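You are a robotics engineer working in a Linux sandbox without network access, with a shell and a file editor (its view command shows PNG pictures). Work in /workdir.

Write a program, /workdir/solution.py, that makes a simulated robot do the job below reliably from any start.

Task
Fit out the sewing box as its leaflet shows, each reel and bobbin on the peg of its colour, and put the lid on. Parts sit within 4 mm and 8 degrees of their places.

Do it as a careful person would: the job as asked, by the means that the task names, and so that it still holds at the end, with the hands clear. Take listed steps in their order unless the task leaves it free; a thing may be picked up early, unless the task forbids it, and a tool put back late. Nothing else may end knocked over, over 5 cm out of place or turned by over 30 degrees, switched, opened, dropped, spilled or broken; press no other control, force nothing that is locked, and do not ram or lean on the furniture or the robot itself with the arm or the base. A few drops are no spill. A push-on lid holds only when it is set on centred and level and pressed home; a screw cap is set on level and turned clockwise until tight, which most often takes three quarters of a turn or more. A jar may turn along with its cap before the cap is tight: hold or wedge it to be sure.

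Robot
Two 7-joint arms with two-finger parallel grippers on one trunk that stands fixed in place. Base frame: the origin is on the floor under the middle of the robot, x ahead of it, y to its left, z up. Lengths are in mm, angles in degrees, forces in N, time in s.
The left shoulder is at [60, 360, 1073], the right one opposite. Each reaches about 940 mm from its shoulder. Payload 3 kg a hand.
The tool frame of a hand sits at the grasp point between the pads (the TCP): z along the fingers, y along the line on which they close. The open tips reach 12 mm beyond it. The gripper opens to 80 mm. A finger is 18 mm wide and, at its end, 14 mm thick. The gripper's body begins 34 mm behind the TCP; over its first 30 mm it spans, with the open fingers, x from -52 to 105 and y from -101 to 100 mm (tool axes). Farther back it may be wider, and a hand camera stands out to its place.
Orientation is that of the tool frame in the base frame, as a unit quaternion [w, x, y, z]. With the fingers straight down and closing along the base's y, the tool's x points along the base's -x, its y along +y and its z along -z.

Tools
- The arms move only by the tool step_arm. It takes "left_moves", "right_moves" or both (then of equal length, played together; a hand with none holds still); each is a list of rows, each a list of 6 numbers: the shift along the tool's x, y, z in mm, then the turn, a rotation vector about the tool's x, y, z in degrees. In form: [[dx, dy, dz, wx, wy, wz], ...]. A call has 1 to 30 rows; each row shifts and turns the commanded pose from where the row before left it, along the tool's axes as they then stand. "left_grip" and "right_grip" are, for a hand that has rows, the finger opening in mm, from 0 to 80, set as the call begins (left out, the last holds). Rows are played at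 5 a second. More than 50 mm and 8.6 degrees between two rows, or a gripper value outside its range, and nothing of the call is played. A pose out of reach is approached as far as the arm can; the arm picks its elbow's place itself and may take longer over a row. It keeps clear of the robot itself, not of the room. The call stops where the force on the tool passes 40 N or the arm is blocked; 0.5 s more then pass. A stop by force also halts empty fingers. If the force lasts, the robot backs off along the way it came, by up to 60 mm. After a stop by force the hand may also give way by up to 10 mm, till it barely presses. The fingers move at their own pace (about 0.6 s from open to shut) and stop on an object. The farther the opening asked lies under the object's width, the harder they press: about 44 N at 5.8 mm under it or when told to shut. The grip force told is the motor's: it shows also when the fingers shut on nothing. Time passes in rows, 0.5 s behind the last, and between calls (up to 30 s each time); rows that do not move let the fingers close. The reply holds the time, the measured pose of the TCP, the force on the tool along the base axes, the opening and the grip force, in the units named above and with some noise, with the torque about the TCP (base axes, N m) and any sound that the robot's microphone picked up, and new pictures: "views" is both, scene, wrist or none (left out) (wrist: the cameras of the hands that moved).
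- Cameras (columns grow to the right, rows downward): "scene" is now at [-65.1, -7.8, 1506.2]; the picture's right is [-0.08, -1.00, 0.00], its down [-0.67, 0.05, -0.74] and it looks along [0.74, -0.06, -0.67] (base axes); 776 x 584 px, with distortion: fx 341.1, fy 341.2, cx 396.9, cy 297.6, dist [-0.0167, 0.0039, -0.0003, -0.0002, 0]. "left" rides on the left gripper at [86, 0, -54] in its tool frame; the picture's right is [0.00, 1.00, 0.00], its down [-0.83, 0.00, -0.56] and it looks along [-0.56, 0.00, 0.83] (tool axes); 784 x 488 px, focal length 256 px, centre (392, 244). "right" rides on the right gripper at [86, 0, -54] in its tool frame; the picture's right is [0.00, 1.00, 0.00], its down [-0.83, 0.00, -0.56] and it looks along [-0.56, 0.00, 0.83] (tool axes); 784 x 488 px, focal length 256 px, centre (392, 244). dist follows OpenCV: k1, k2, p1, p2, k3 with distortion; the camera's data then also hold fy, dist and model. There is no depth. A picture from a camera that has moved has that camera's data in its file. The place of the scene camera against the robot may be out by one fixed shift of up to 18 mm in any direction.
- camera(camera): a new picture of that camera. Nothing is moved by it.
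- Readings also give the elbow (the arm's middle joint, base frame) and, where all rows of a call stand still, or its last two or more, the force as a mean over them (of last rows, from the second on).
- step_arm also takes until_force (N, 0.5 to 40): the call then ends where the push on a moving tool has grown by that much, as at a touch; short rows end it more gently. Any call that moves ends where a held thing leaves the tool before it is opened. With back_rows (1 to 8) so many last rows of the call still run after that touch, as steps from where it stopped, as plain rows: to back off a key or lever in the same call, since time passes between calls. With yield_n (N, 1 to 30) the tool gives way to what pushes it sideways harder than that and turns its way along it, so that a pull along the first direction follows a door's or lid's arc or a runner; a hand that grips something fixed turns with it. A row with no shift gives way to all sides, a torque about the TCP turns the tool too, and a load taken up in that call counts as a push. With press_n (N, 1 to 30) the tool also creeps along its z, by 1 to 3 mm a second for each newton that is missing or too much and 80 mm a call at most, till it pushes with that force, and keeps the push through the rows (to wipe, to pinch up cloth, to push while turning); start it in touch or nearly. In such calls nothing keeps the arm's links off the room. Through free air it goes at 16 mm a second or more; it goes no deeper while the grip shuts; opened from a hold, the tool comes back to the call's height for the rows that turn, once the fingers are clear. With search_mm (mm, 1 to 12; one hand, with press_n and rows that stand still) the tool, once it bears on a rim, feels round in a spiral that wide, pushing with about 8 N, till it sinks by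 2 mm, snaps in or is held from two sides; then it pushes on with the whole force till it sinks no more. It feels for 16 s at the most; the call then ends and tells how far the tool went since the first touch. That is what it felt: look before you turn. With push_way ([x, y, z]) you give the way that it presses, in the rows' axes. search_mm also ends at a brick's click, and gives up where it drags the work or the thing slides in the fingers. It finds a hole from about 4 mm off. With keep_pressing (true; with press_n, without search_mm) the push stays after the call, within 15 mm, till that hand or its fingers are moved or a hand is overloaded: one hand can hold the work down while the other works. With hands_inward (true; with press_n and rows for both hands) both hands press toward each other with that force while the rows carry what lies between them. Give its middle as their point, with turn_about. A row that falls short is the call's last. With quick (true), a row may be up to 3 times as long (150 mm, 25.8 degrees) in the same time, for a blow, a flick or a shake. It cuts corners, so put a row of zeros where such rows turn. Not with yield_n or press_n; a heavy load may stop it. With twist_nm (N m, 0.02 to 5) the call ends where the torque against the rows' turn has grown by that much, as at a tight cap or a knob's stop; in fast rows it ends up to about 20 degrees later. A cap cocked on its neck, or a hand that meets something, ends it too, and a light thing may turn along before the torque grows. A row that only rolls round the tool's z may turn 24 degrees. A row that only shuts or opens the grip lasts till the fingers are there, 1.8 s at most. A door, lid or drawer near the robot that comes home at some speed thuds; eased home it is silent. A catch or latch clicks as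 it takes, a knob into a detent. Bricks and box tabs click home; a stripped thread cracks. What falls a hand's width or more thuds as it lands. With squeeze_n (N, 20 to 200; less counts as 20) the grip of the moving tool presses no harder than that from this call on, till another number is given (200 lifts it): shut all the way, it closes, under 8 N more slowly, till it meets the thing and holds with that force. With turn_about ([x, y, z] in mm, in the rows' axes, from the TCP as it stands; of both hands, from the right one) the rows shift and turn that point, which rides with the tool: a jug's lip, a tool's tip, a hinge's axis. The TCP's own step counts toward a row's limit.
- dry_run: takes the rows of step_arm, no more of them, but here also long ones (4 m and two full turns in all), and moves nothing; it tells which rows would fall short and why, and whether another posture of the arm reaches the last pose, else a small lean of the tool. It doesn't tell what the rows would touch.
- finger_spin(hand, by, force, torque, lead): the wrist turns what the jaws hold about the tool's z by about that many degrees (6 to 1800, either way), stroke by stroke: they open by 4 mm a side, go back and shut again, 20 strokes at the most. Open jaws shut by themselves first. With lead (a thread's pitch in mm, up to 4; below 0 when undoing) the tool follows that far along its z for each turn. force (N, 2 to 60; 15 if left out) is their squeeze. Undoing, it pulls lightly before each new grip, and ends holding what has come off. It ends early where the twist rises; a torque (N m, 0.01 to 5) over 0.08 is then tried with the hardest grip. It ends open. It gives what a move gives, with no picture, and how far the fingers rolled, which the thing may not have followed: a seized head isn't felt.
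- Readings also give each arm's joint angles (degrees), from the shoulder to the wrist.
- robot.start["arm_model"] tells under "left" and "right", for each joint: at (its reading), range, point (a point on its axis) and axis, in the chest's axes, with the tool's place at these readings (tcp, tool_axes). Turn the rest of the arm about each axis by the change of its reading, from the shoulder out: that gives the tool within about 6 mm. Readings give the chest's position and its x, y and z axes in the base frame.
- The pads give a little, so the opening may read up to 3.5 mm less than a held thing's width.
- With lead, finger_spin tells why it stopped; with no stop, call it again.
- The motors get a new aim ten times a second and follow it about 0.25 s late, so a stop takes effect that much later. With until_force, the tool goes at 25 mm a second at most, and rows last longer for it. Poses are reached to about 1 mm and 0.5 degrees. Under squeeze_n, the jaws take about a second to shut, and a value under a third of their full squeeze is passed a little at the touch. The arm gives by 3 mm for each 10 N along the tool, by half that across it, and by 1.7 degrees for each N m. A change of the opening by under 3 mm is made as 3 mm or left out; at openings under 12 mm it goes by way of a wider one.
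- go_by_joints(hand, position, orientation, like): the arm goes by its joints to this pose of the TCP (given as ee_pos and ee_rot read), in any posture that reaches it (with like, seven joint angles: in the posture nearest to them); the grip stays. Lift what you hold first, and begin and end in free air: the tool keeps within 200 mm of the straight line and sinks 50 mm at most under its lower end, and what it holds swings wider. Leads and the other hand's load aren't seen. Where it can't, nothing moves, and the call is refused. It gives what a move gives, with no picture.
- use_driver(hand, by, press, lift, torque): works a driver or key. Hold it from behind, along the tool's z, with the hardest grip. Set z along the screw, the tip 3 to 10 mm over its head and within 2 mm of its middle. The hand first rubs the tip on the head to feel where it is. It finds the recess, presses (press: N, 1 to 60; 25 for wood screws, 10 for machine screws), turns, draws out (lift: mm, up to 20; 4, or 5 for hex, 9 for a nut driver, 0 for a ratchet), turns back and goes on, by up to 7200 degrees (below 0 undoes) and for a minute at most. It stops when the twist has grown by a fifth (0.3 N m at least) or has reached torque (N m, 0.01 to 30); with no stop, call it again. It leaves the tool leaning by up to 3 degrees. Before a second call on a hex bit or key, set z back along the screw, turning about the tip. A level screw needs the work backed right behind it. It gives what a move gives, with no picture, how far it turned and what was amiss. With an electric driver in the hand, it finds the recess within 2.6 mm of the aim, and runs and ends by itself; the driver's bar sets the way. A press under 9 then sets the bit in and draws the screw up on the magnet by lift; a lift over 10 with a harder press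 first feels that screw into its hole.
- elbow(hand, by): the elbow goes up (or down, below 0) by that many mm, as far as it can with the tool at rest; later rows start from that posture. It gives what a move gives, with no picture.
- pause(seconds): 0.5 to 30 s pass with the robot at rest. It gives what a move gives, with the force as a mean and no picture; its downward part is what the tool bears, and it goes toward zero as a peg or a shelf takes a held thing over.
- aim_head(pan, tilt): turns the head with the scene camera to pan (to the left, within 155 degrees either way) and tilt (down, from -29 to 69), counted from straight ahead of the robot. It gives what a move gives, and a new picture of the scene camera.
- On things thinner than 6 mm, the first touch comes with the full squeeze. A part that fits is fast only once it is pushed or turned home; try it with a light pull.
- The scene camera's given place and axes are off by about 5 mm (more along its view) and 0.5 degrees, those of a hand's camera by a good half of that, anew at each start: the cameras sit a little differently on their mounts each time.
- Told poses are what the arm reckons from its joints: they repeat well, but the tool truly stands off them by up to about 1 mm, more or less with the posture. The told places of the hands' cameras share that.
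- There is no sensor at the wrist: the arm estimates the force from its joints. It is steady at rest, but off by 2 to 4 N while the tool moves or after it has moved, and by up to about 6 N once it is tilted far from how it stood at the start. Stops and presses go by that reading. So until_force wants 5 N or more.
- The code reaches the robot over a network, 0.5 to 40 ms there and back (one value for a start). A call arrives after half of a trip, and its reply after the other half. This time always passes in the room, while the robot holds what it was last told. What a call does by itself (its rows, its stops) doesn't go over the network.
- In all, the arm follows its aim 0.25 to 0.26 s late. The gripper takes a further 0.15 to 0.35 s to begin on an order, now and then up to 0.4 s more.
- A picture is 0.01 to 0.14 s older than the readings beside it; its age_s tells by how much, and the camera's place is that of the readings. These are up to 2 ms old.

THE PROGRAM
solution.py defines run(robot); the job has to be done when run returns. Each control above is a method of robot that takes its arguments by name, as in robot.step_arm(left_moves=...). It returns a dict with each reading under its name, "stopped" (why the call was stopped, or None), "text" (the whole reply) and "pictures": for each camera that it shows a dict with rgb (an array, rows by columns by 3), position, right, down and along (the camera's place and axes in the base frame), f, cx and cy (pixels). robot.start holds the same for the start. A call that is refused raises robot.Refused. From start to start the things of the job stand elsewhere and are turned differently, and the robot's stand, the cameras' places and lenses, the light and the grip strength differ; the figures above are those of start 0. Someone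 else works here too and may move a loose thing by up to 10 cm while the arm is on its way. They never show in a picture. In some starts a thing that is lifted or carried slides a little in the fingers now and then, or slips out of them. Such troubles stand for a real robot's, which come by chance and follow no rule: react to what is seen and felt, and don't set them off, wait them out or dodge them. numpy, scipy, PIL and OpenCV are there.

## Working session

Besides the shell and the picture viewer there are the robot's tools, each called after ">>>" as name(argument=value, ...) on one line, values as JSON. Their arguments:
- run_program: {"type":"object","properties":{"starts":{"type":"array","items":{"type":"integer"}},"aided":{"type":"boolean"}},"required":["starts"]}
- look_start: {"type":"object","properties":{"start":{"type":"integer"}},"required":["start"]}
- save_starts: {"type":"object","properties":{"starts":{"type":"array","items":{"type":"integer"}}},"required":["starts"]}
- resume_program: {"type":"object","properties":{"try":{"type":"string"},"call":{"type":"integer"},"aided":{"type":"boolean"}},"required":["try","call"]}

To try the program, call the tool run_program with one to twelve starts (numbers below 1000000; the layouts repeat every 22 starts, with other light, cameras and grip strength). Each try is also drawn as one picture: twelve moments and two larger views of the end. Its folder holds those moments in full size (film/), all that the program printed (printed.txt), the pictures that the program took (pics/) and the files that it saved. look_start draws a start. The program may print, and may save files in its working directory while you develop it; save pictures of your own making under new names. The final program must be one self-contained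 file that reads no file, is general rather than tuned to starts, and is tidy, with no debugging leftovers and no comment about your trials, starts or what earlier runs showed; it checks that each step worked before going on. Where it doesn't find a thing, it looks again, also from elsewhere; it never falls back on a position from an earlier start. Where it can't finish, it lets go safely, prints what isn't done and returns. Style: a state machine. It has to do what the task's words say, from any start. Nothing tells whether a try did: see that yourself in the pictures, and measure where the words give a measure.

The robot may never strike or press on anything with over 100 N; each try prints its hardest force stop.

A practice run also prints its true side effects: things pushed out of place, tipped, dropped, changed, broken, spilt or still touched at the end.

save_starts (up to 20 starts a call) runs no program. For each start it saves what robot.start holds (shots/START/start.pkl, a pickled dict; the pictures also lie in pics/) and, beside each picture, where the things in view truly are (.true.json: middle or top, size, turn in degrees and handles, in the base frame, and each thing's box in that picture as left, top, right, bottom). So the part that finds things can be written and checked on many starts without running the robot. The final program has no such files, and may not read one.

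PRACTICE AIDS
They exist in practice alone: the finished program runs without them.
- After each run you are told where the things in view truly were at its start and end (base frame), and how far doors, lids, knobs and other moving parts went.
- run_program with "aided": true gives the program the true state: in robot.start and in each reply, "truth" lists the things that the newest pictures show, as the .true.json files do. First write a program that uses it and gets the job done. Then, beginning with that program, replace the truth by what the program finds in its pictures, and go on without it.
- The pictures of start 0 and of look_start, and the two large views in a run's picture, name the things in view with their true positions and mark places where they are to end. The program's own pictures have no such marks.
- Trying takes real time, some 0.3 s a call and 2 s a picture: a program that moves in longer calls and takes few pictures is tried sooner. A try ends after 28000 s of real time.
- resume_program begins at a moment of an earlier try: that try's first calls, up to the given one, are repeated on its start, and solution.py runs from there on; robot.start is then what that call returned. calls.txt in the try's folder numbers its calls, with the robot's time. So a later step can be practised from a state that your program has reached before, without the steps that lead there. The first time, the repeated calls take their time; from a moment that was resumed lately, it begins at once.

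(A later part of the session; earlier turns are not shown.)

```bash
cd /workdir; cat src/p4_finding.py src/p5_arm.py
```

```text
# ---------------------------------------------------------------- finding things

CELL, CORNER, CELLS = 2.5, np.array([440.0, -640.0]), (232, 500)


def hue_and_saturation(rgb):
    a, b = (2 * rgb[..., 0] - rgb[..., 1] - rgb[..., 2]) / 6 ** 0.5, (rgb[..., 1] - rgb[..., 2]) / 2 ** 0.5
    return np.degrees(np.arctan2(b, a)), np.hypot(a, b) / (rgb.mean(-1) + 0.02)


def likeness(view, stuff):
    """For each pixel, how well its colour suits the stuff."""
    if stuff not in view.memo:
        if 'hue' not in view.memo:
            view.memo['hue'] = hue_and_saturation(cv2.GaussianBlur(view.image, (0, 0), 0.7))
        hue, saturation = view.memo['hue']
        own_hue, own_saturation = map(float, hue_and_saturation(np.array(STUFF[stuff])))
        if own_saturation < 0.05:
            misfit = (saturation / 0.08) ** 4 + (np.maximum(0.5 - view.image[..., 1], 0) / 0.08) ** 2
        else:
            misfit = ((wrap(hue - own_hue) / (5 + 1.5 / own_saturation)) ** 2
                      + (np.log(saturation / own_saturation + 1e-3) / 0.4) ** 2)
        view.memo[stuff] = (255 * np.exp(-0.5 * misfit)).astype(np.uint8)
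    return view.memo[stuff]


def unhidden(view):
    """The pixels that the hand leaves free."""
    if 'free' not in view.memo:
        free = np.full(view.size[::-1], 255, np.uint8)
        for solid in view.hand.solids:
            if solid.stuff != 'body':
                corners = view.project(apply(view.hand.pose, solid.corners))
                cv2.fillConvexPoly(free, cv2.convexHull(corners.astype(np.int32)), 0)
        free[-20:] = 0
        view.memo['free'] = cv2.erode(free, np.ones((5, 5)))
    return view.memo['free']


def plan_view(views, stuff, height):
    """A map of the level plane at this height: how much the views agree that the stuff is there."""
    total, weights = np.zeros(CELLS, np.float32), np.zeros(CELLS, np.float32)
    column, row = np.meshgrid(np.arange(CELLS[1], dtype=np.float32), np.arange(CELLS[0], dtype=np.float32))
    for view in views:
        seen = inverse(view.camera)[:3] @ [[0, CELL, CORNER[0]], [CELL, 0, CORNER[1]], [0, 0, height], [0, 0, 1]]
        lens = np.array([[view.focal, 0, view.middle[0]], [0, view.focal, view.middle[1]], [0, 0, 1]])
        like, free = (cv2.warpPerspective(image, lens @ seen, CELLS[::-1], flags=cv2.WARP_INVERSE_MAP + 1)
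                      for image in (likeness(view, stuff), unhidden(view)))
        x, y, depth = (float(a) * column + float(b) * row + float(c) for a, b, c in seen)
        weight = (free == 255) * (depth > 20) / (x * x + y * y + depth * depth + 200.0 ** 2)
        total += weight * like
        weights += weight
    return total / np.maximum(weights, 1e-12) / 255


def cells_of(points):
    return (np.asarray(points)[..., :2] - CORNER) / CELL


def stencils(thing, rest):
    """Level cuts through the larger solids of a thing at rest: their stuff, their height, and their shape
    less its surround."""
    size = int(max(norm(apply(rest, solid.corners)[:, :2]).max() for solid in thing.solids) / CELL) + 8
    grid = np.mgrid[-size:size + 1, -size:size + 1].transpose(1, 2, 0) * CELL + 0.01
    layers = {}
    for solid in thing.solids:
        heights = apply(rest, solid.corners)[:, 2]
        for share in (0.2, 0.8) if np.ptp(heights) > 9 else (0.8,):
            level = heights.min() + share * np.ptp(heights)
            cut = solid.distance(apply(inverse(rest), np.dstack([grid, np.full(grid.shape[:2], level)]))) < 0
            if solid.stuff in thing.marks and cut.sum() * CELL ** 2 > 100:
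                key = (solid.stuff, round(level / 3) * 3)
                layers[key] = layers.get(key, False) | cut
    for (stuff, level), mask in layers.items():
        mask = mask.astype(np.uint8)
        ring = cv2.dilate(mask, np.ones((9, 9))) - cv2.dilate(mask, np.ones((3, 3)))
        yield stuff, level, (mask / mask.sum() - ring / ring.sum()).astype(np.float32)


def guesses(thing, views, rest, yaws, count):
    """The poses, the likeliest first, where the colours suit the thing as it rests on a level surface."""
    best, best_yaw = np.full(CELLS, -1.0, np.float32), np.zeros(CELLS)
    layers = [(plan_view(views, stuff, level), stencil) for stuff, level, stencil in stencils(thing, rest)]
    for yaw in yaws:
        score = 0
        for plan, stencil in layers:
            middle = (len(stencil) - 1) / 2
            stencil = cv2.warpAffine(stencil, cv2.getRotationMatrix2D((middle, middle), float(yaw), 1), stencil.shape)
            score += cv2.filter2D(plan, -1, stencil, borderType=cv2.BORDER_CONSTANT) / len(layers)
        best_yaw[score > best] = yaw
        best = np.maximum(best, score)
    peaks = np.argwhere((best == cv2.dilate(best, np.ones((9, 9)))) & (best > 0.08))
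    peaks = peaks[np.argsort(-best[tuple(peaks.T)])[:count]]
    return [pose(*(CORNER + CELL * peak), 0, best_yaw[tuple(peak)]) @ rest for peak in peaks]


def gap(points, things):
    """The least distance from the points to the things' solids; below 0 inside them."""
    least = np.inf
    for thing in things:
        local = apply(inverse(thing.pose), points)
        for solid in thing.solids:
            near = local[norm(local - solid.centre) < solid.radius + min(max(least, 0), 40)]
            if len(near):
                least = min(least, solid.distance(near).min())
    return least


def overlaps(thing, others):
    core = np.array([solid.centre + 0.5 * (corner - solid.centre) for solid in thing.solids for corner in solid.corners])
    return gap(apply(thing.pose, core), [other for other in others if other is not thing]) < 0.5


def nearest_views(views, point, count=4):
    def free(view):
        pixel = view.project(point)
        return view.shows(pixel, 8) and unhidden(view)[int(pixel[1]), int(pixel[0])]
    return sorted(filter(free, views), key=lambda view: norm(view.camera[:3, 3] - point))[:count]


def search(thing, views, others, rests):
    """Looks for the thing in all of the views. Gives the best pose, and the share of its outline seen there."""
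    best = (None, 0.0)
    for rest in rests:
        upright_round = thing.round and abs(rest[2, 2]) > 0.99
        length = np.ptp(thing.skin(), axis=0).max()
        yaws = [0] if upright_round else np.arange(0, 360 if thing.sided else 180, min(600 / length, 15))
        tried = 0
        for guess in guesses(thing, views, rest, yaws, 30):
            trial = Thing(thing.name, thing.solids, guess)
            if overlaps(trial, others):
                continue
            near = nearest_views(views, trial.place)
            for flip in (0,) if upright_round or thing.sided else (0, 180):
                trial.pose = screw([0, 0, 0, 0, 0, flip], guess[:3, 3]) @ guess
                support = fit(trial, near, others, sliding(5, 0 if upright_round else min(300 / length, 8)))
                if support > best[1] and not overlaps(trial, others):
                    best = (trial.pose, support)
            tried += 1
            if tried == (3 if best[1] > 0.6 else 10):
                break
    return best


def tab_heading(tape, views):
    """The turn about the tape measure's axis from where its tab is thought to be to where it is seen."""
    turns = np.arange(-180, 180, 2)
    outward = -np.c_[np.cos(np.radians(turns)), np.sin(np.radians(turns)), np.zeros(len(turns))]
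    points = apply(tape.pose, 26.5 * outward[:, None] + [(0, 0, z) for z in (8, 10, 12)])
    total, weights = np.zeros(len(turns)), np.full(len(turns), 0.05)
    for view in views:
        pixels, toward = view.project(points), view.camera[:3, 3] - points[:, 1]
        facing = (toward * (outward @ tape.pose[:3, :3].T)).sum(1) / norm(toward)
        weight = np.maximum(facing - 0.3, 0) * (view.colours(pixels, unhidden(view)).min(1) == 255) * view.shows(pixels[:, 1])
        total += weight * np.clip(1 - hue_and_saturation(view.colours(pixels))[1] / 0.4, 0, 1).mean(1)
        weights += weight
    grey = ndimage.gaussian_filter1d(total / weights, 3, mode='wrap')
    return turns[grey.argmax()] if grey.max() > 0.25 else 0


# ---------------------------------------------------------------- the arms

DOWN = np.diag([-1.0, 1.0, -1.0, 1.0])
STILL = [0.0] * 6
REACH = 703.0


def tool_pose(point, yaw, tilt):
    """The fingers point down and lean by the tilt toward the heading yaw; a positive tilt lowers the camera."""
    return pose(*point, yaw) @ screw([0, 0, 0, 0, -tilt, 0]) @ DOWN


def angles_of(tools):
    """The yaw and the tilt of tool poses."""
    across, way = tools[..., :3, 1], tools[..., :3, 2]
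    return (np.degrees(np.arctan2(-across[..., 0], across[..., 1])),
            np.degrees(np.arctan2(way[..., 0] * across[..., 1] - way[..., 1] * across[..., 0], -way[..., 2])))


def raised(T, height):
    return pose(z=height) @ T


def camera_pose(picture):
    T = np.eye(4)
    T[:3, :3] = Rotation.from_matrix(np.array([picture['right'], picture['down'], picture['along']]).T).as_matrix()
    T[:3, 3] = picture['position']
    return T


class Arm:
    def __init__(self, robot, side):
        self.robot, self.side, self.sign = robot, side, 1 if side == 'left' else -1
        self.shoulder = np.array([60.0, 360.0 * self.sign, 1073.0])
        self.home = tool_pose((450, 420 * self.sign, 1050), 0, 0)
        self.read(robot.start)
        self.aim = self.pose.copy()
        self.mount = self.told_mount = inverse(self.pose) @ camera_pose(robot.start['pictures'][side])

    def read(self, reply):
        self.pose = pose(*reply[self.side + '_ee_pos'])
        self.pose[:3, :3] = Rotation.from_quat(np.roll(reply[self.side + '_ee_rot'], -1)).as_matrix()
        self.opening, self.stopped = reply[self.side + '_opening'], reply.get('stopped')

    def stretch(self, tools):
        """How far from the shoulder the wrist has to go."""
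        way = tools[..., :3, 2]
        wrist = tools[..., :3, 3] - 207 * way - self.shoulder
        along = (wrist * way).sum(-1)
        return np.hypot(along, np.sqrt(norm(wrist) ** 2 - along ** 2) - 88)

    def bearing(self, points):
        offset = points - self.shoulder
        return np.degrees(np.arctan2(offset[..., 1], offset[..., 0]))

    def twist(self, tools):
        """How far the last joint has to stand from the middle of its range."""
        return wrap(angles_of(tools)[0] - self.bearing(tools[..., :3, 3]) + 45 * self.sign)

    def strain(self, tools):
        """The cost of holding these poses; infinite where the arm cannot."""
        stretch, twist = self.stretch(tools), np.abs(self.twist(tools))
        return np.where((stretch < REACH) & (twist < 145), np.maximum(stretch - 685, 0) ** 2 / 50 + twist / 200, np.inf)

    def path(self, goal):
        """Poses from here to the goal that stay within reach and turn the wrist the way it can go."""
        ends = np.array([self.pose, goal])
        points, tilts, twists = ends[:, :3, 3], angles_of(ends)[1], self.twist(ends)
        count = int(max(norm(points[1] - points[0]) / 20, np.ptp(tilts) / 5, np.ptp(twists) / 5)) + 1
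        poses = []
        for share in np.arange(1, count) / count:
            point, tilt, twist = (a + share * (b - a) for a, b in (points, tilts, twists))
            tool = tool_pose(point, twist + self.bearing(point) - 45 * self.sign, tilt)
            while self.stretch(tool) > max(REACH - 8, *self.stretch(ends)):
                tool[:2, 3] += 0.005 * (self.shoulder - point)[:2]
            poses.append(tool)
        return np.array([self.pose, *poses, goal])

    def step(self, rows, opening=None, **options):
        options[self.side + '_moves'] = rows
        if opening is not None:
            options[self.side + '_grip'] = float(np.clip(opening, 0, 80))
        reply = self.robot.step_arm(**options)
        self.read(reply)
        for row in rows:
            self.aim = self.aim @ screw(row)
        miss = inverse(self.aim) @ self.pose
        trust = 1.0 if self.stopped or 'out of reach' in reply['text'] else 0.25
        self.aim = self.aim @ screw(trust * np.r_[miss[:3, 3], rotation_of(miss)])
        return reply

    def follow(self, poses, stride=25.0, **options):
        """Goes through the poses in straight lines. Tells whether nothing stopped the arm."""
        rows, at = [], self.aim
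        for goal in poses:
            turn, shift = rotation_of(inverse(at) @ goal), goal[:3, 3] - at[:3, 3]
            count = int(max(norm(shift) / stride, norm(turn) / 7)) + 1
            for k in range(count):
                axes = (at @ screw([0, 0, 0, *(turn * k / count)]))[:3, :3]
                rows.append((np.r_[shift @ axes, turn] / count).tolist())
            at = goal
        rows.append(STILL)
        for first in range(0, len(rows), 30):
            self.step(rows[first:first + 30], **options)
            if self.stopped:
                return False
        return True

    def grip(self, opening, **options):
        self.step([STILL] * 6, opening, **options)

    def look(self):
        picture = self.step([STILL], views='wrist')['pictures'][self.side]
        self.pose[:3, :3] = camera_pose(picture)[:3, :3] @ self.told_mount[:3, :3].T
        hand = Thing('hand', hand_solids(round(self.opening)), self.pose.copy())
        return View(picture, self.pose @ self.mount, hand)

    def calibrate(self, views):
        """Finds how the camera sits on the hand from the open fingers in its views, and corrects these."""
        hand = Thing('hand', hand_solids(80), pose(z=5000))
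        copies = [copy.copy(view) for view in views]
        for view in copies:
            view.camera, view.hand = hand.pose @ self.mount, hand
        if fit(hand, copies, [], np.diag([3, 3, 3, 0.2, 0.2, 0.2]), 1.5, copies[0].camera[:3, 3]) > 0.3:
            self.mount = inverse(hand.pose) @ copies[0].camera
        for view in views:
            view.camera = view.hand.pose @ self.mount
```

```bash
cd /workdir; cat src/p6_planning.py
```

```text
# ---------------------------------------------------------------- choosing grips

@dataclasses.dataclass
class Step:
    """A step of the leaflet: where the part belongs and how it may be held."""
    receiver: str
    seat: np.ndarray          # the part's pose on the receiver
    entry: float              # how far over its seat the part meets the receiver
    fall: float               # how far over its seat it may be let go
    width: float              # between the fingers
    heights: tuple            # of the grip over the part's foot, the best first
    symmetry: int = 10        # the least turn that leaves the part as it was
    headings: tuple = (0,)    # of the hand on the part
    offsets: tuple = (0,)     # of the grip along the part
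    squeeze: float = 200.0

    def holds(self):
        """The tool poses in the part's frame, and what each costs."""
        choices = np.array(list(itertools.product(self.offsets, self.heights, self.headings, range(-45, 31, 5))), float)
        offset, height, _, tilt = choices.T
        costs = 0.04 * np.abs(offset) + 0.3 * np.abs(height - self.heights[0]) + ((tilt + 8) / 22) ** 2
        return np.array([tool_pose((0, y, z), yaw, tilt) for y, z, yaw, tilt in choices]), costs

    def variants(self, T):
        return np.array([T @ pose(yaw=yaw) for yaw in range(0, 360, self.symmetry)])


def leaflet():
    anyhow, along, depth = tuple(range(0, 360, 10)), (90, -90), LIP_TOP - FLOOR
    steps = {'long divider': Step('box', pose(CROSS_X, 0, FLOOR), depth, 0, 5, (22, 25), 180, along,
                                  tuple(range(-90, 91, 15)))}
    for name, y in (('first short divider', GROOVE_Y), ('second short divider', -GROOVE_Y)):
        steps[name] = Step('box', pose(-19.7, y, FLOOR, 90), depth, 0, 5, (22, 25), 360, along, (-20, -10, 0, 10, 20))
    steps['rack'] = Step('box', pose(RACK_X, 0, FLOOR), depth, 0, 16, (53, 57), 360, anyhow)
    for colour, y in PEGS.items():
        steps[colour + ' reel'] = Step('rack', pose(0, y, BOARD), 52, 28, 24, (28, 32, 36))
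    for colour, y in PEGS.items():
        steps[colour + ' bobbin'] = Step('rack', pose(0, y, BOARD + 36), 16, 6, 19.5, (14, 15.5, 17))
    steps['needle case'] = Step('rack', pose(0, -POST_Y, BOARD - SOCKET), SOCKET, 2, 16, (42, 47, 52))
    steps['thimble'] = Step('rack', pose(0, POST_Y, 28), 13, 8, 18, (15, 17, 19))
    steps['pincushion'] = Step('box', pose(-26.5, 77, FLOOR), depth, 18, 53, (28, 31), squeeze=20)
    steps['tape measure'] = Step('box', pose(-26.5, 0, FLOOR), depth, 18, 52, (24, 21), 360, anyhow)
    steps['button tin'] = Step('box', pose(-26.5, -77, FLOOR), depth, 18, 54, (29, 26))
    steps['lid'] = Step('box', pose(0, 0, WALL_TOP), 5, 0, 23, (71, 74), 180, anyhow)
    return steps


SLACK = 10.0
MARGINS = {2: 9.0, 4: 2.5, 7: 0.0}


@functools.cache
def hand_skin(opening):
    """Points on the hand in the tool frame, its body taken a little larger than it is."""
    points = np.vstack([solid.skin(4.0) for solid in hand_solids(opening)[:-1]])
    points[points[:, 2] < -30, 2] += 3
    return thinned(points, 3.0)


def relief(things, table, margin):
    """A map, in cells of 1 mm, of the height that just clears all things within the margin."""
    heights = np.full(np.multiply(CELLS, CELL).astype(int), table + 1.5, np.float32)
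    hulls = [apply(thing.pose, solid.corners) for thing in things for solid in thing.solids]
    for corners in sorted(hulls, key=lambda corners: corners[:, 2].max()):
        outline = cv2.convexHull(np.rint((corners[:, 1::-1] - CORNER[::-1]) * 16).astype(np.int32))
        cv2.fillConvexPoly(heights, outline, float(max(corners[:, 2].max(), table) + 2), shift=4)
    return cv2.dilate(heights, cv2.getStructuringElement(cv2.MORPH_ELLIPSE, (2 * margin + 1, 2 * margin + 1)))


def rise_needed(heights, tools, points):
    """How much higher than each of the tool poses the points ride clear of a relief."""
    rises = []
    for tool in tools:
        spots = apply(tool, points)
        cells = np.clip(np.rint(spots[:, :2] - CORNER).astype(int), 0, np.array(heights.shape) - 1)
        rises.append((heights[cells[:, 0], cells[:, 1]] - spots[:, 2]).max())
    return np.array(rises)


def rate_poses(tools, arms, reliefs, points, fall=0.0):
    """For tool poses reached from above: the cost for each arm, and how far short of each the hand has to stop."""
    flat = tools.reshape(-1, 4, 4)
    strains = np.array([arm.strain(flat) for arm in arms])
    costs, rises = np.full(len(flat), np.inf), np.zeros(len(flat))
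    left = np.flatnonzero(np.isfinite(strains.min(0)) & (np.abs(flat[:, 2, 1]) < 0.25))
    for margin, heights in reliefs.items():
        rise = np.maximum(rise_needed(heights, flat[left], points), 0)
        left, rise = left[rise <= fall], rise[rise <= fall]
        cost = MARGINS[margin] + 0.25 * rise
        better = cost < costs[left]
        costs[left[better]], rises[left[better]] = cost[better], rise[better]
    return (strains + costs).reshape(-1, *tools.shape[:-2]), rises.reshape(tools.shape[:-2])


@dataclasses.dataclass
class Plan:
    cost: float
    arm: Arm
    start: np.ndarray         # the part's pose now and where it is to go, each turned to suit the grip
    goal: np.ndarray
    hold: np.ndarray          # the tool's pose in the part's frame
    fall: float


def plan_move(part, step, goal, others, arms, table):
    """The cheapest way to take the part and set it at the goal with a hand clear of all else, or None."""
    holds, hold_costs = step.holds()
    starts, goals = step.variants(part.pose), step.variants(goal)
    points = hand_skin(round(step.width + SLACK))
    reliefs = {margin: relief(others, table, margin) for margin in MARGINS}
    place_costs, rises = rate_poses(goals[:, None] @ holds, arms, reliefs, points, step.fall)
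    own = relief([part], table, 1)
    reliefs = {margin: np.maximum(heights, own) for margin, heights in reliefs.items()}
    pick_costs, _ = rate_poses(starts[:, None] @ holds, arms, reliefs, points)
    totals = pick_costs.min(1) + place_costs.min(1) + hold_costs
    arm, hold = np.unravel_index(totals.argmin(), totals.shape)
    if np.isinf(totals[arm, hold]):
        return None
    start, end = pick_costs[arm, :, hold].argmin(), place_costs[arm, :, hold].argmin()
    return Plan(totals[arm, hold], arms[arm], starts[start], goals[end], holds[hold], rises[end, hold])


def free_spots(part, others, table, wish):
    """Poses for the part on bare table among the other things, those with room and near the wished place first."""
    corners = np.vstack([apply(thing.pose, solid.corners)[:, :2] for thing in others + [part] for solid in thing.solids])
    fence = ConvexHull(corners).equations
    upright = pose(z=table, yaw=yaw_of(part.pose))
    points = apply(upright, thinned(part.skin() * (1, 1, 0), 4.0))
    spots = np.array([pose(*(wish[:2] + offset)) for offset in itertools.product(range(-120, 121, 10), range(-250, 251, 10))])
    spots = spots[[(apply(spot, points)[:, :2] @ fence[:, :2].T + fence[:, 2]).max() < 0 for spot in spots]]
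    costs = np.full(len(spots), np.inf)
    for margin, cost in ((6, 200), (15, 100), (35, 0)):
        costs[rise_needed(relief(others, table, margin), spots, points) < 2] = cost
    costs += norm(spots[:, :2, 3] - wish[:2])
    while np.isfinite(costs.min(initial=np.inf)):
        spot = spots[costs.argmin()]
        yield spot @ upright
        costs[norm(spots[:, :2, 3] - spot[:2, 3]) < 40] = np.inf
```

```bash
cd /workdir; cat src/p7_job.py
```

```text
# ---------------------------------------------------------------- the job

TABLE_GUESS = 740.0
SURVEY = ((645, 280, 965, 0), (765, 330, 925, 0), (700, 340, 925, -45), (703, 68, 925, -15))
SECOND_SURVEY = ((620, 130, 940, 30), (760, 180, 900, -10), (680, 450, 920, 15), (560, 200, 900, -20))
SEARCH_ORDER = ('box', 'lid', 'rack', 'holder', 'button tin', 'tape measure', 'pincushion', 'needle case',
                *(colour + ' reel' for colour in PEGS), 'thimble', *(colour + ' bobbin' for colour in PEGS))
SEEN = 0.45           # the share of its outline that shows a thing to be there
DRAW_LIMIT = 42.0     # how far the box may be drawn toward the robot
TRIES = 8


class Job:
    """The state machine: each state is a method that gives the next state."""

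    def __init__(self, robot):
        self.arms = [Arm(robot, 'left'), Arm(robot, 'right')]
        self.shapes, self.steps = catalogue(), leaflet()
        self.table, self.things, self.fitted = TABLE_GUESS, {}, []
        self.tries = collections.Counter()
        self.arm = self.part = self.step = self.plan = self.receiver = self.seat = None
        self.hold = self.bias = self.box_start = None
        self.lost = []

    # ------------------------------------------------------------ moving and looking

    def others(self, *things):
        return [thing for thing in self.things.values() if thing not in things]

    def assembly(self):
        return [self.things[name] for name in ('box', *self.fitted)]

    def use(self, arm):
        if self.arm not in (None, arm):
            self.travel(self.arm.home, 80)
        self.arm = arm

    def travel(self, goal, opening=None):
        """Goes up, over whatever stands in the way, and down to the goal."""
        arm = self.arm
        path, points = arm.path(goal), hand_skin(round(max(arm.opening, opening or 0)))
        if self.hold is None:
            heights = relief(self.others(), self.table + 40, 15) + 15
        else:
            heights = relief(self.others(self.part), self.table, 15) + 10
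            points = np.vstack([points, apply(inverse(self.hold), self.part.skin())])
        levels = ndimage.maximum_filter1d(path[:, 2, 3] + rise_needed(heights, path, points), 5)
        levels = np.minimum(np.maximum.accumulate(levels), np.maximum.accumulate(levels[::-1])[::-1])
        path[:, 2, 3] = np.maximum(path[:, 2, 3], levels)
        return ((path[0, 2, 3] < arm.pose[2, 3] + 1 or arm.follow(path[:1], 15))
                and arm.follow(path[1:], opening=opening)
                and (path[-1, 2, 3] < goal[2, 3] + 1 or arm.follow([goal], until_force=10)))

    def look(self):
        view = self.arm.look()
        if self.hold is not None:
            self.part.pose = self.arm.pose @ inverse(self.hold)
        return view

    def look_around(self, arm, viewpoints):
        self.use(arm)
        views = []
        for x, y, z, yaw in viewpoints:
            self.travel(tool_pose((x, y * arm.sign, z), yaw * arm.sign, 0), 80)
            views.append(self.look())
        return views

    def locate(self, thing, views, shift, rise=0.0):
        """Corrects where a standing thing is, and with a part of the box all that is in it. Tells whether it is seen."""
        before = thing.pose
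        turn = 0 if thing.round else shift * 60 / np.ptp(thing.skin(), axis=0).max()
        if fit(thing, views, self.others(), sliding(shift, turn, rise)) < SEEN:
            thing.pose = before
            return False
        if thing in self.assembly():
            for other in self.assembly():
                if other is not thing:
                    other.pose = thing.pose @ inverse(before) @ other.pose
        return True

    def find(self, names, views):
        """Searches the views for the named things. Gives those that are not found."""
        missing = []
        for name in names:
            thing = Thing(name, self.shapes[name])
            thing.pose, support = search(thing, views, self.others(), [pose(z=self.table)])
            if support < SEEN + 0.05:
                missing.append(name)
                continue
            self.things[name] = thing
            near = nearest_views(views, thing.place)
            if name == 'box':
                self.locate(thing, near, 2, 4)
                self.table = thing.place[2]
            elif name == 'tape measure':
                thing.pose = thing.pose @ pose(yaw=tab_heading(thing, near))
            elif name == 'holder':
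                thing.solids = holder_solids(False)
                for divider, x in SLOTS.items():
                    self.things[divider] = Thing(divider, self.shapes[divider], thing.pose @ pose(x, 0, SLOT_FLOOR))
        return missing

    def slide_in_hand(self, view):
        """Where the held part appears in the view against where it was taken, and how well it is seen."""
        part, across = self.part, self.arm.pose[:3, 1]
        trial = Thing(part.name, part.solids, self.arm.pose @ inverse(self.hold))
        along, spin = np.cross(across, (0, 0, 1)), 0.0 if part.round else 0.5
        freedoms = [(0, 0, 1.5, 0, 0, 0), (*0.4 * along, 0, 0, 0), (*0.3 * across, 0, 0, 0),
                    (0, 0, 0, *1.5 * across), (0, 0, 0, *0.4 * along), (0, 0, 0, 0, 0, spin)]
        support = fit(trial, [view], self.others(), freedoms, 1.5, self.arm.pose[:3, 3])
        return inverse(self.arm.pose) @ trial.pose @ self.hold, support

    def holding(self):
        return 0.6 * self.step.width - 1 < self.arm.opening < self.step.width + 4

    def tool_at(self, height):
        """The tool pose that holds the part this far over where it is to go."""
        return raised((self.receiver.pose @ self.seat if self.receiver else self.plan.goal) @ self.hold, height)

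    def room_to_draw(self):
        """How far the box can still be drawn toward the robot, and the thing that it then comes up to."""
        box, loose = self.things['box'], self.others(*self.assembly())
        left = int(DRAW_LIMIT - norm((box.place - self.box_start)[:2]))
        for distance in range(left):
            points = apply(pose(-distance - 1) @ box.pose, box.skin())
            points = points[points[:, 0] < points[:, 0].min() + 15]
            for thing in loose:
                if gap(points, [thing]) < 6:
                    return distance, thing
        return max(left, 0), None

    # ------------------------------------------------------------ states

    def survey(self):
        for self.arm in self.arms:
            self.travel(self.arm.home, 80)
        self.arm, views = None, []
        for arm in self.arms:
            views += self.look_around(arm, SURVEY)
            arm.calibrate(views[-len(SURVEY):])
        missing = self.find(SEARCH_ORDER, views)
        if missing:
            for arm in self.arms[::-1]:
                views += self.look_around(arm, SECOND_SURVEY)
            self.things = {}
            missing = self.find(SEARCH_ORDER, views)
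        if missing:
            return self.give_up(f'not found: {", ".join(missing)}')
        self.box_start = self.things['box'].place.copy()
        return self.choose

    def choose(self):
        name = next((name for name in self.steps if name not in self.fitted), None)
        if name is None:
            return self.finish
        if 'thimble' not in self.fitted and self.tries['box'] < 5 and self.room_to_draw()[0] >= 6:
            return self.draw_box
        self.tries[name] += 1
        if self.tries[name] > TRIES:
            return self.give_up(f'the {name} would not go in')
        self.part, self.step = self.things[name], self.steps[name]
        self.receiver = self.things[self.step.receiver]
        self.plan = self.plan_for(self.part, self.receiver.pose @ self.step.seat)
        return self.approach if self.plan else self.make_way

    def plan_for(self, part, goal):
        return plan_move(part, self.steps[part.name], goal, self.others(part), self.arms, self.table)

    def make_way(self):
        """No one grip takes the part to its place: sets it, or else what is in the way, down in front of the box."""
        box, wanted, goal = self.things['box'], self.part, self.receiver.pose @ self.step.seat
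        drawn_box = Thing('box', box.solids, box.pose.copy())
        drawn_box.pose[0, 3] = self.box_start[0] - DRAW_LIMIT
        loose = [thing for thing in self.others(wanted, *self.assembly()) if thing.name in self.steps]
        loose.sort(key=lambda thing: norm(thing.place - wanted.place))
        for part in filter(None, (wanted, self.room_to_draw()[1], *loose[:2])):
            spots = free_spots(part, self.others(part) + [drawn_box], self.table, apply(drawn_box.pose, (-130, 0, 0)))
            for spot in itertools.islice(spots, 4):
                if part.name in self.steps and (part is not wanted or plan_move(
                        Thing(part.name, part.solids, spot), self.step, goal, self.others(part), self.arms, self.table)):
                    self.plan = self.plan_for(part, spot)
                    if self.plan:
                        self.part, self.step, self.receiver = part, self.steps[part.name], None
                        return self.approach
        return self.give_up(f'no grip takes the {wanted.name} to its place')

    def draw_box(self):
        """Hooks the fingers behind the front wall and draws the box closer, so that the hands reach all of it."""
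        self.tries['box'] += 1
        box, distance, points = self.things['box'], self.room_to_draw()[0], hand_skin(30)
        hooks = np.array([tool_pose((-45, 0, LIP_TOP + 5), yaw, tilt) for yaw in (0, 180) for tilt in range(-20, 21, 5)])
        costs = np.abs(angles_of(hooks)[1]) / 5
        for things, shift in ((self.others(), 0), (self.others(*self.assembly()), distance + 10)):
            reliefs = {margin: relief(things, self.table, margin) for margin in MARGINS}
            costs = costs + rate_poses(pose(-shift) @ box.pose @ hooks, self.arms, reliefs, points)[0]
        if np.isinf(costs.min()):
            return self.choose
        arm, hook = np.unravel_index(costs.argmin(), costs.shape)
        self.use(self.arms[arm])
        self.travel(raised(box.pose @ hooks[hook], 70), 30)
        if self.locate(box, [self.look()], 2, 1) and self.arm.follow([box.pose @ hooks[hook]], until_force=8):
            fingers = apply(hooks[hook], points)
            distance += fingers[fingers[:, 2] < LIP_TOP, 0].min() + 64
            tool = self.arm.pose
            self.arm.follow([pose(-distance) @ tool], 4, until_force=20)
            drawn = pose(min(self.arm.pose[0, 3] - tool[0, 3] + fingers[fingers[:, 2] < LIP_TOP, 0].min() + 64, 0))
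            for thing in self.assembly():
                thing.pose = drawn @ thing.pose
            self.arm.follow([pose(4) @ self.arm.pose])
        self.arm.follow([raised(self.arm.pose, 80)])
        self.locate(box, [self.look()], 3, 1)
        return self.choose

    def approach(self):
        """Comes down on the part, and looks twice on the way."""
        part, hold = self.part, self.plan.hold
        part.pose = self.plan.start
        self.use(self.plan.arm)
        self.travel(raised(part.pose @ hold, 80), self.step.width + SLACK)
        views = [self.look()]
        self.lost = [] if self.locate(part, views, 3) else [part.name]
        if self.lost:
            return self.search_again
        above = max(apply(part.pose, part.skin())[:, 2].max() + 16 - (part.pose @ hold)[2, 3], 10)
        if not self.arm.follow([raised(part.pose @ hold, min(above, 35))], until_force=10):
            return self.back_off
        views.append(self.look())
        if not (self.locate(copy.copy(part), views[-1:], 1) and self.locate(part, views, 1, 1)):
            self.lost = [part.name]
            return self.search_again
        self.arm.follow([raised(part.pose @ hold, min(above, 35) - 3)])
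        self.arm.follow([part.pose @ hold], 3, until_force=8)
        return self.grasp if norm(self.arm.pose[:3, 3] - (part.pose @ hold)[:3, 3]) < 3 else self.back_off

    def back_off(self):
        self.arm.follow([raised(self.arm.pose, 60)], 10)
        self.lost = [self.part.name]
        return self.search_again

    def grasp(self):
        part, arm = self.part, self.arm
        arm.grip(0, squeeze_n=self.step.squeeze)
        if not self.holding():
            arm.grip(self.step.width + SLACK)
            return self.back_off
        view, across = self.look(), arm.pose[:3, 1]
        part.pose = pose(*across * (across @ (arm.pose[:3, 3] - (part.pose @ self.plan.hold)[:3, 3]))) @ part.pose
        freedoms = [(*0.4 * across, 0, 0, 0), (0, 0, 0, 0, 0, 0 if part.round else 0.4)]
        fit(part, [view], self.others(), freedoms, pivot=arm.pose[:3, 3])
        self.hold = inverse(part.pose) @ arm.pose
        self.bias = self.slide_in_hand(view)[0]
        self.seat = inverse(self.receiver.pose) @ self.plan.goal if self.receiver else None
        return self.carry

    def carry(self):
        entry = self.step.entry if self.receiver else 0
        self.arm.follow([raised(self.arm.pose, 15)], 4)
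        if self.holding():
            self.travel(self.tool_at(entry + 40))
        self.tries['push'] = 0
        return self.align if self.holding() else self.dropped

    def follow_slide(self, view):
        """Takes note of how the part has moved between the fingers."""
        slide, support = self.slide_in_hand(view)
        if support > 0.3:
            self.hold = self.hold @ inverse(slide @ inverse(self.bias))
            self.part.pose = self.arm.pose @ inverse(self.hold)

    def align(self):
        """Looks from two heights, and brings the part just over its place."""
        entry = self.step.entry if self.receiver else 0
        views = []
        for height in (entry + 40, entry + 6):
            self.arm.follow([self.tool_at(height)], 10, until_force=10)
            if not self.holding():
                return self.dropped
            views.append(self.look())
            self.follow_slide(views[-1])
            if self.receiver:
                self.locate(self.receiver, views, 2 if len(views) == 1 else 0.7, 1)
        self.arm.follow([self.tool_at(entry + 3)])
        return self.insert

    def insert(self):
        arm, fall = self.arm, self.plan.fall
        entry = self.step.entry if self.receiver else 0
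        if arm.follow([self.tool_at(max(entry - 10, fall))], 1.5, until_force=7):
            arm.follow([self.tool_at(fall - 1)], 2.5, until_force=7)
        if not self.holding():
            return self.dropped
        if arm.pose[2, 3] - self.tool_at(fall)[2, 3] < 2.5:
            return self.release
        self.tries['push'] += 1
        if self.tries['push'] > 3:
            return self.give_up(f'the {self.part.name} would not go in')
        arm.follow([raised(arm.pose, 10)], 3)
        return self.align

    def release(self):
        arm = self.arm
        self.part.pose = self.tool_at(0) @ inverse(self.hold)
        self.hold = None
        arm.grip(self.step.width + SLACK)
        arm.follow([raised(arm.pose, 30)], 5)
        arm.follow([raised(arm.pose, 45)], opening=80)
        return self.check

    def check(self):
        part, views = self.part, [self.look()]
        if self.receiver:
            self.locate(self.receiver, views, 1, 1)
            part.pose = self.receiver.pose @ self.seat
        goal = part.pose
        support = fit(part, views, self.others(), np.diag([1.5, 1.5, 1.5, 1, 1, 0 if part.round else 1]))
        miss = inverse(goal) @ part.pose
        if self.receiver:
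            self.fitted.append(part.name)
        return self.choose

    def dropped(self):
        self.hold = None
        self.arm.follow([raised(self.arm.pose, 40)])
        self.lost = [self.part.name]
        return self.search_again

    def search_again(self):
        """Looks for what is not where it was: around where it was last seen, then all over the table."""
        centre = self.things[self.lost[0]].place.copy()
        for name in self.lost:
            del self.things[name]
        x, y = min(centre[0], 760), centre[1] * self.arm.sign
        views = self.look_around(self.arm, ((x - 20, y + 60, 900, -25), (x - 20, y - 40, 900, 25)))
        missing = self.find(self.lost, views)
        if missing:
            for arm in self.arms:
                views += self.look_around(arm, SURVEY)
            missing = self.find(missing, views)
        return self.give_up(f'not found: {", ".join(missing)}') if missing else self.choose

    def give_up(self, reason):
        print(f'Stopped, {reason}. Not done: {", ".join(name for name in self.steps if name not in self.fitted)}.')
        return self.finish

    def finish(self):
        if self.hold is not None:
            self.hold = None
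            self.arm.grip(self.step.width + SLACK)
        self.travel(self.arm.home, 80)


def run(robot):
    state = Job(robot).survey
    while state:
        state = state()
```

```bash
cd /workdir; cat tmp/devtail.py tmp/build.sh tmp/rp.py tmp/ov2.py tmp/ins.py tmp/lg.sh tmp/ed.py; ls runs/012_start26 runs/012_start26/pics | head -50
```

```text
# ================= development only
import pickle as _pk, time as _time, traceback as _tb, os as _os
np.set_printoptions(precision=2, suppress=True, linewidth=220)
_LOG = [None]
def log(*a):
    if _LOG[0]: print(*a, file=_LOG[0], flush=True)
def _six(T): return np.r_[T[:3, 3], rotation_of(T)]
_fit = fit
_QUIET = [0]
def fit(thing, views, others, freedoms, span=1.0, pivot=None):
    b = thing.pose.copy(); s = _fit(thing, views, others, freedoms, span, pivot)
    if not _QUIET[0]:
        log('    fit', thing.name, [getattr(v, 'k', None) for v in views], 'sup %.2f' % s, 'at', thing.place, 'd', thing.place - b[:3, 3], rotation_of(thing.pose @ inverse(b)))
    return s
_search = search
def search(thing, views, others, rests):
    _QUIET[0] += 1
    try: r = _search(thing, views, others, rests)
    finally: _QUIET[0] -= 1
    log('    search', thing.name, None if r[0] is None else (r[0][:3, 3].round(1), round(yaw_of(r[0]), 1), round(lean_of(r[0]))), '%.2f' % r[1])
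    return r
_look = Arm.look
_VIEWS = {}
def _look2(self):
    v = _look(self); v.k = self.robot.n
    if getattr(self.robot, 'replay', False): _VIEWS[v.k] = v
    return v
Arm.look = _look2
class _Rec:
    def __init__(s, robot):
        s.r = robot; s.start = robot.start; s.Refused = robot.Refused; s.n = 0; s.f = open('calls.pkl', 'wb'); s.dump('start', {}, robot.start)
    def dump(s, name, kw, r):
        d = dict(r); d['pictures'] = {k: {**p, 'rgb': cv2.imencode('.png', p['rgb'])[1]} for k, p in r.get('pictures', {}).items()}
        _pk.dump((name, kw, d), s.f); s.f.flush()
    def __getattr__(s, name):
        def call(**kw):
            r = getattr(s.r, name)(**kw); s.n += 1; s.dump(name, kw, r); _logcall(s.n, name, kw, r); return r
        return call
def _logcall(n, name, kw, r):
    h = 'left' if 'left_moves' in kw else 'right'
    if 'right_ee_pos' not in r: log('  #%d' % n, name, r['text'][:200]); return
    o = {k: v for k, v in kw.items() if 'moves' not in k}
    extra = ' OUT_OF_REACH' if 'out of reach' in r['text'] else ''
    if 'search_mm' in kw or r.get('sound') or 'heard' in r['text']: extra += ' TEXT ' + r['text'][:260].replace('\n', '|')
    log('  #%d' % n, h[0], len(kw.get(h + '_moves', [])), o or '', 't%.0f' % r['t'], r[h + '_ee_pos'], 'F', r[h + '_contact_force'], 'o', r[h + '_opening'], ('STOP ' + r['stopped'][:60]) if r['stopped'] else '', extra)
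def _drive(job, hook=None):
    state = job.survey
    while state:
        log('STATE', state.__name__, job.part.name if job.part else '')
        if state.__name__ == 'approach':
            p = job.plan; log('    plan', p.arm.side, 'cost %.1f' % p.cost, 'fall %.1f' % p.fall, 'pick', np.array(angles_of(p.start @ p.hold)), '%.0f' % p.arm.stretch(p.start @ p.hold), 'place', np.array(angles_of(p.goal @ p.hold)), '%.0f' % p.arm.stretch(p.goal @ p.hold), 'hold', p.hold[:3, 3], 'to', job.receiver.name if job.receiver else p.goal[:3, 3])
        if hook: hook(job, state.__name__)
        state = state()
    log('END', job.fitted, dict(job.tries))
def run(robot):
    _LOG[0] = open('log.txt', 'w')
    try: _drive(Job(_Rec(robot)))
    except Exception: log(_tb.format_exc()); print('CRASH', _tb.format_exc()[-300:])
#!/bin/bash
cd /workdir; cat src/p[0-9]_*.py > tmp/sol.py; cat tmp/sol.py tmp/devtail.py > tmp/soldev.py
[ "$1" = dev ] && cp tmp/soldev.py solution.py
[ "$1" = final ] && cp tmp/sol.py solution.py
python -m py_compile tmp/soldev.py
import sys,pickle,glob,time
sys.path.insert(0,'/workdir/tmp')
import soldev
from soldev import *
from dev import draw,sheet
def calls(d,rgb=True):
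    f=open(d+'/calls.pkl','rb');C=[]
    while True:
        try: c=pickle.load(f)
        except EOFError: break
        C.append(c)
    return C
def unpack(r):
    r=dict(r);r['pictures']={k:{**p,'rgb':cv2.imdecode(p['rgb'],1)} for k,p in r['pictures'].items()};return r
class Done(Exception): pass
class Fake:
    replay=True
    class Refused(Exception): pass
    def __init__(s,d,stop=10**9):
        s.C=calls(d);s.start=unpack(s.C[0][2]);s.n=0;s.stop=stop
    def __getattr__(s,name):
        def call(**kw):
            if s.n+1>=len(s.C) or s.n>=s.stop: raise Done
            s.n+=1;n,k,r=s.C[s.n]
            if n!=name or set(k)!=set(kw): print('DIVERGED at',s.n);raise Done
            soldev._logcall(s.n,name,kw,r)
            return unpack(r)
        return call
def rundir(k,s): return f'/workdir/runs/{k:03d}_start{s}'
def replay(d,stop=10**9,hook=None,verbose=False):
    soldev._LOG[0]=sys.stdout if verbose else None
    job=Job(Fake(d,stop))
    try: soldev._drive(job,hook)
    except Done: pass
    return job
V=soldev._VIEWS
# usage: ov2.py run start  view[:name][:half] ...   overlays of the last fit in that view
from rp import *
import copy
d=rundir(int(sys.argv[1]),int(sys.argv[2]));want=[a.split(':') for a in sys.argv[3:]]
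shots={}
f0=soldev.fit
def f1(thing,views,others,*a,**k):
    s=f0(thing,views,others,*a,**k)
    if soldev._QUIET[0]: return s
    for v in views:
        for i,w in enumerate(want):
            if getattr(v,'k',None)==int(w[0]) and (len(w)<2 or w[1] in thing.name) and (len(w)>1 and w[1] or i not in shots):
                half=float(w[2]) if len(w)>2 else None
                shots[i]=draw(v,[thing],[o for o in others if o.name!=thing.name],half=half,size=440,spacing=4)
    return s
soldev.fit=f1
job=replay(d,max(int(w[0]) for w in want)+1)
def raw(k):
    im=(255*np.clip(V[k].image/1.25,0,1)**.8).astype('u1')[::-1,::-1,::-1]
    return cv2.resize(im[:,148:636],(440,440))
sheet([shots[i] if i in shots else raw(int(w[0])) for i,w in enumerate(want)],4)
# list every insertion: result, blocked height, errors as the program believed them
from rp import *
for a in sys.argv[2:]:
    d=rundir(int(sys.argv[1]),int(a));prev=[None]
    def hook(job,st):
        if prev[0]=='insert' or st=='zzz':
            pass
        prev[0]=st
    ins=Job.insert
    def insert(self):
        arm=self.arm;f=arm.follow;rec=[]
        def follow(*a,**k):
            r=f(*a,**k)
            if 'until_force' in k: rec.append((r,inverse(self.tool_at(0)@inverse(self.hold))@arm.pose@inverse(self.hold)))
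            return r
        arm.follow=follow;n=ins(self);del arm.follow
        if not all(r for r,_ in rec): 
            E=rec[-1][1];print(a,self.part.name,arm.side[0],'tilt %.0f'%angles_of(arm.pose)[1],'off',self.plan.hold[1,3],'at',E[:3,3],rotation_of(E),'open',arm.opening,'call',arm.robot.n,n.__name__)
        return n
    insert.__name__='insert';Job.insert=insert
    last=[int(l.split()[0][1:]) for l in open(d+'/log.txt') if 'STOP' in l]
    if last: replay(d,last[-1]+3)
    Job.insert=ins
#!/bin/bash
# lg.sh dir from-pattern nlines [skip]
n=$(grep -n -- "$2" $1/log.txt | sed -n "${4:-1}p" | cut -d: -f1)
sed -n "$n,$((n+$3))p" $1/log.txt | grep -v "'views'" | sed "s/'until_force': /uf/; s/stopped in row/row/; s/ ([a-z]* hand): the force on the tool changed//; s/  */ /g; s/\[ /[/g; s/ \]/]/g" | cut -c1-150
def sub(path, *pairs):
    p='/workdir/src/'+path; s=open(p).read()
    for a,b in zip(pairs[::2],pairs[1::2]):
        assert s.count(a)>=1, (path, a[:70])
        s=s.replace(a,b)
    open(p,'w').write(s)
runs/012_start26:
calls.pkl
calls.txt
film
film.png
log.txt
pics
printed.txt
solution.py

runs/012_start26/pics:
000_left.json
000_left.png
000_right.json
000_right.png
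000_scene.json
000_scene.png
005_left.json
005_left.png
008_left.json
008_left.png
010_left.json
010_left.png
013_left.json
013_left.png
017_right.json
017_right.png
020_right.json
020_right.png
022_right.json
022_right.png
025_right.json
025_right.png
028_right.json
028_right.png
034_right.json
034_right.png
038_left.json
038_left.png
041_left.json
041_left.png
046_left.json
046_left.png
052_left.json
052_left.png
054_left.json
054_left.png
063_left.json
063_left.png
066_left.json
```

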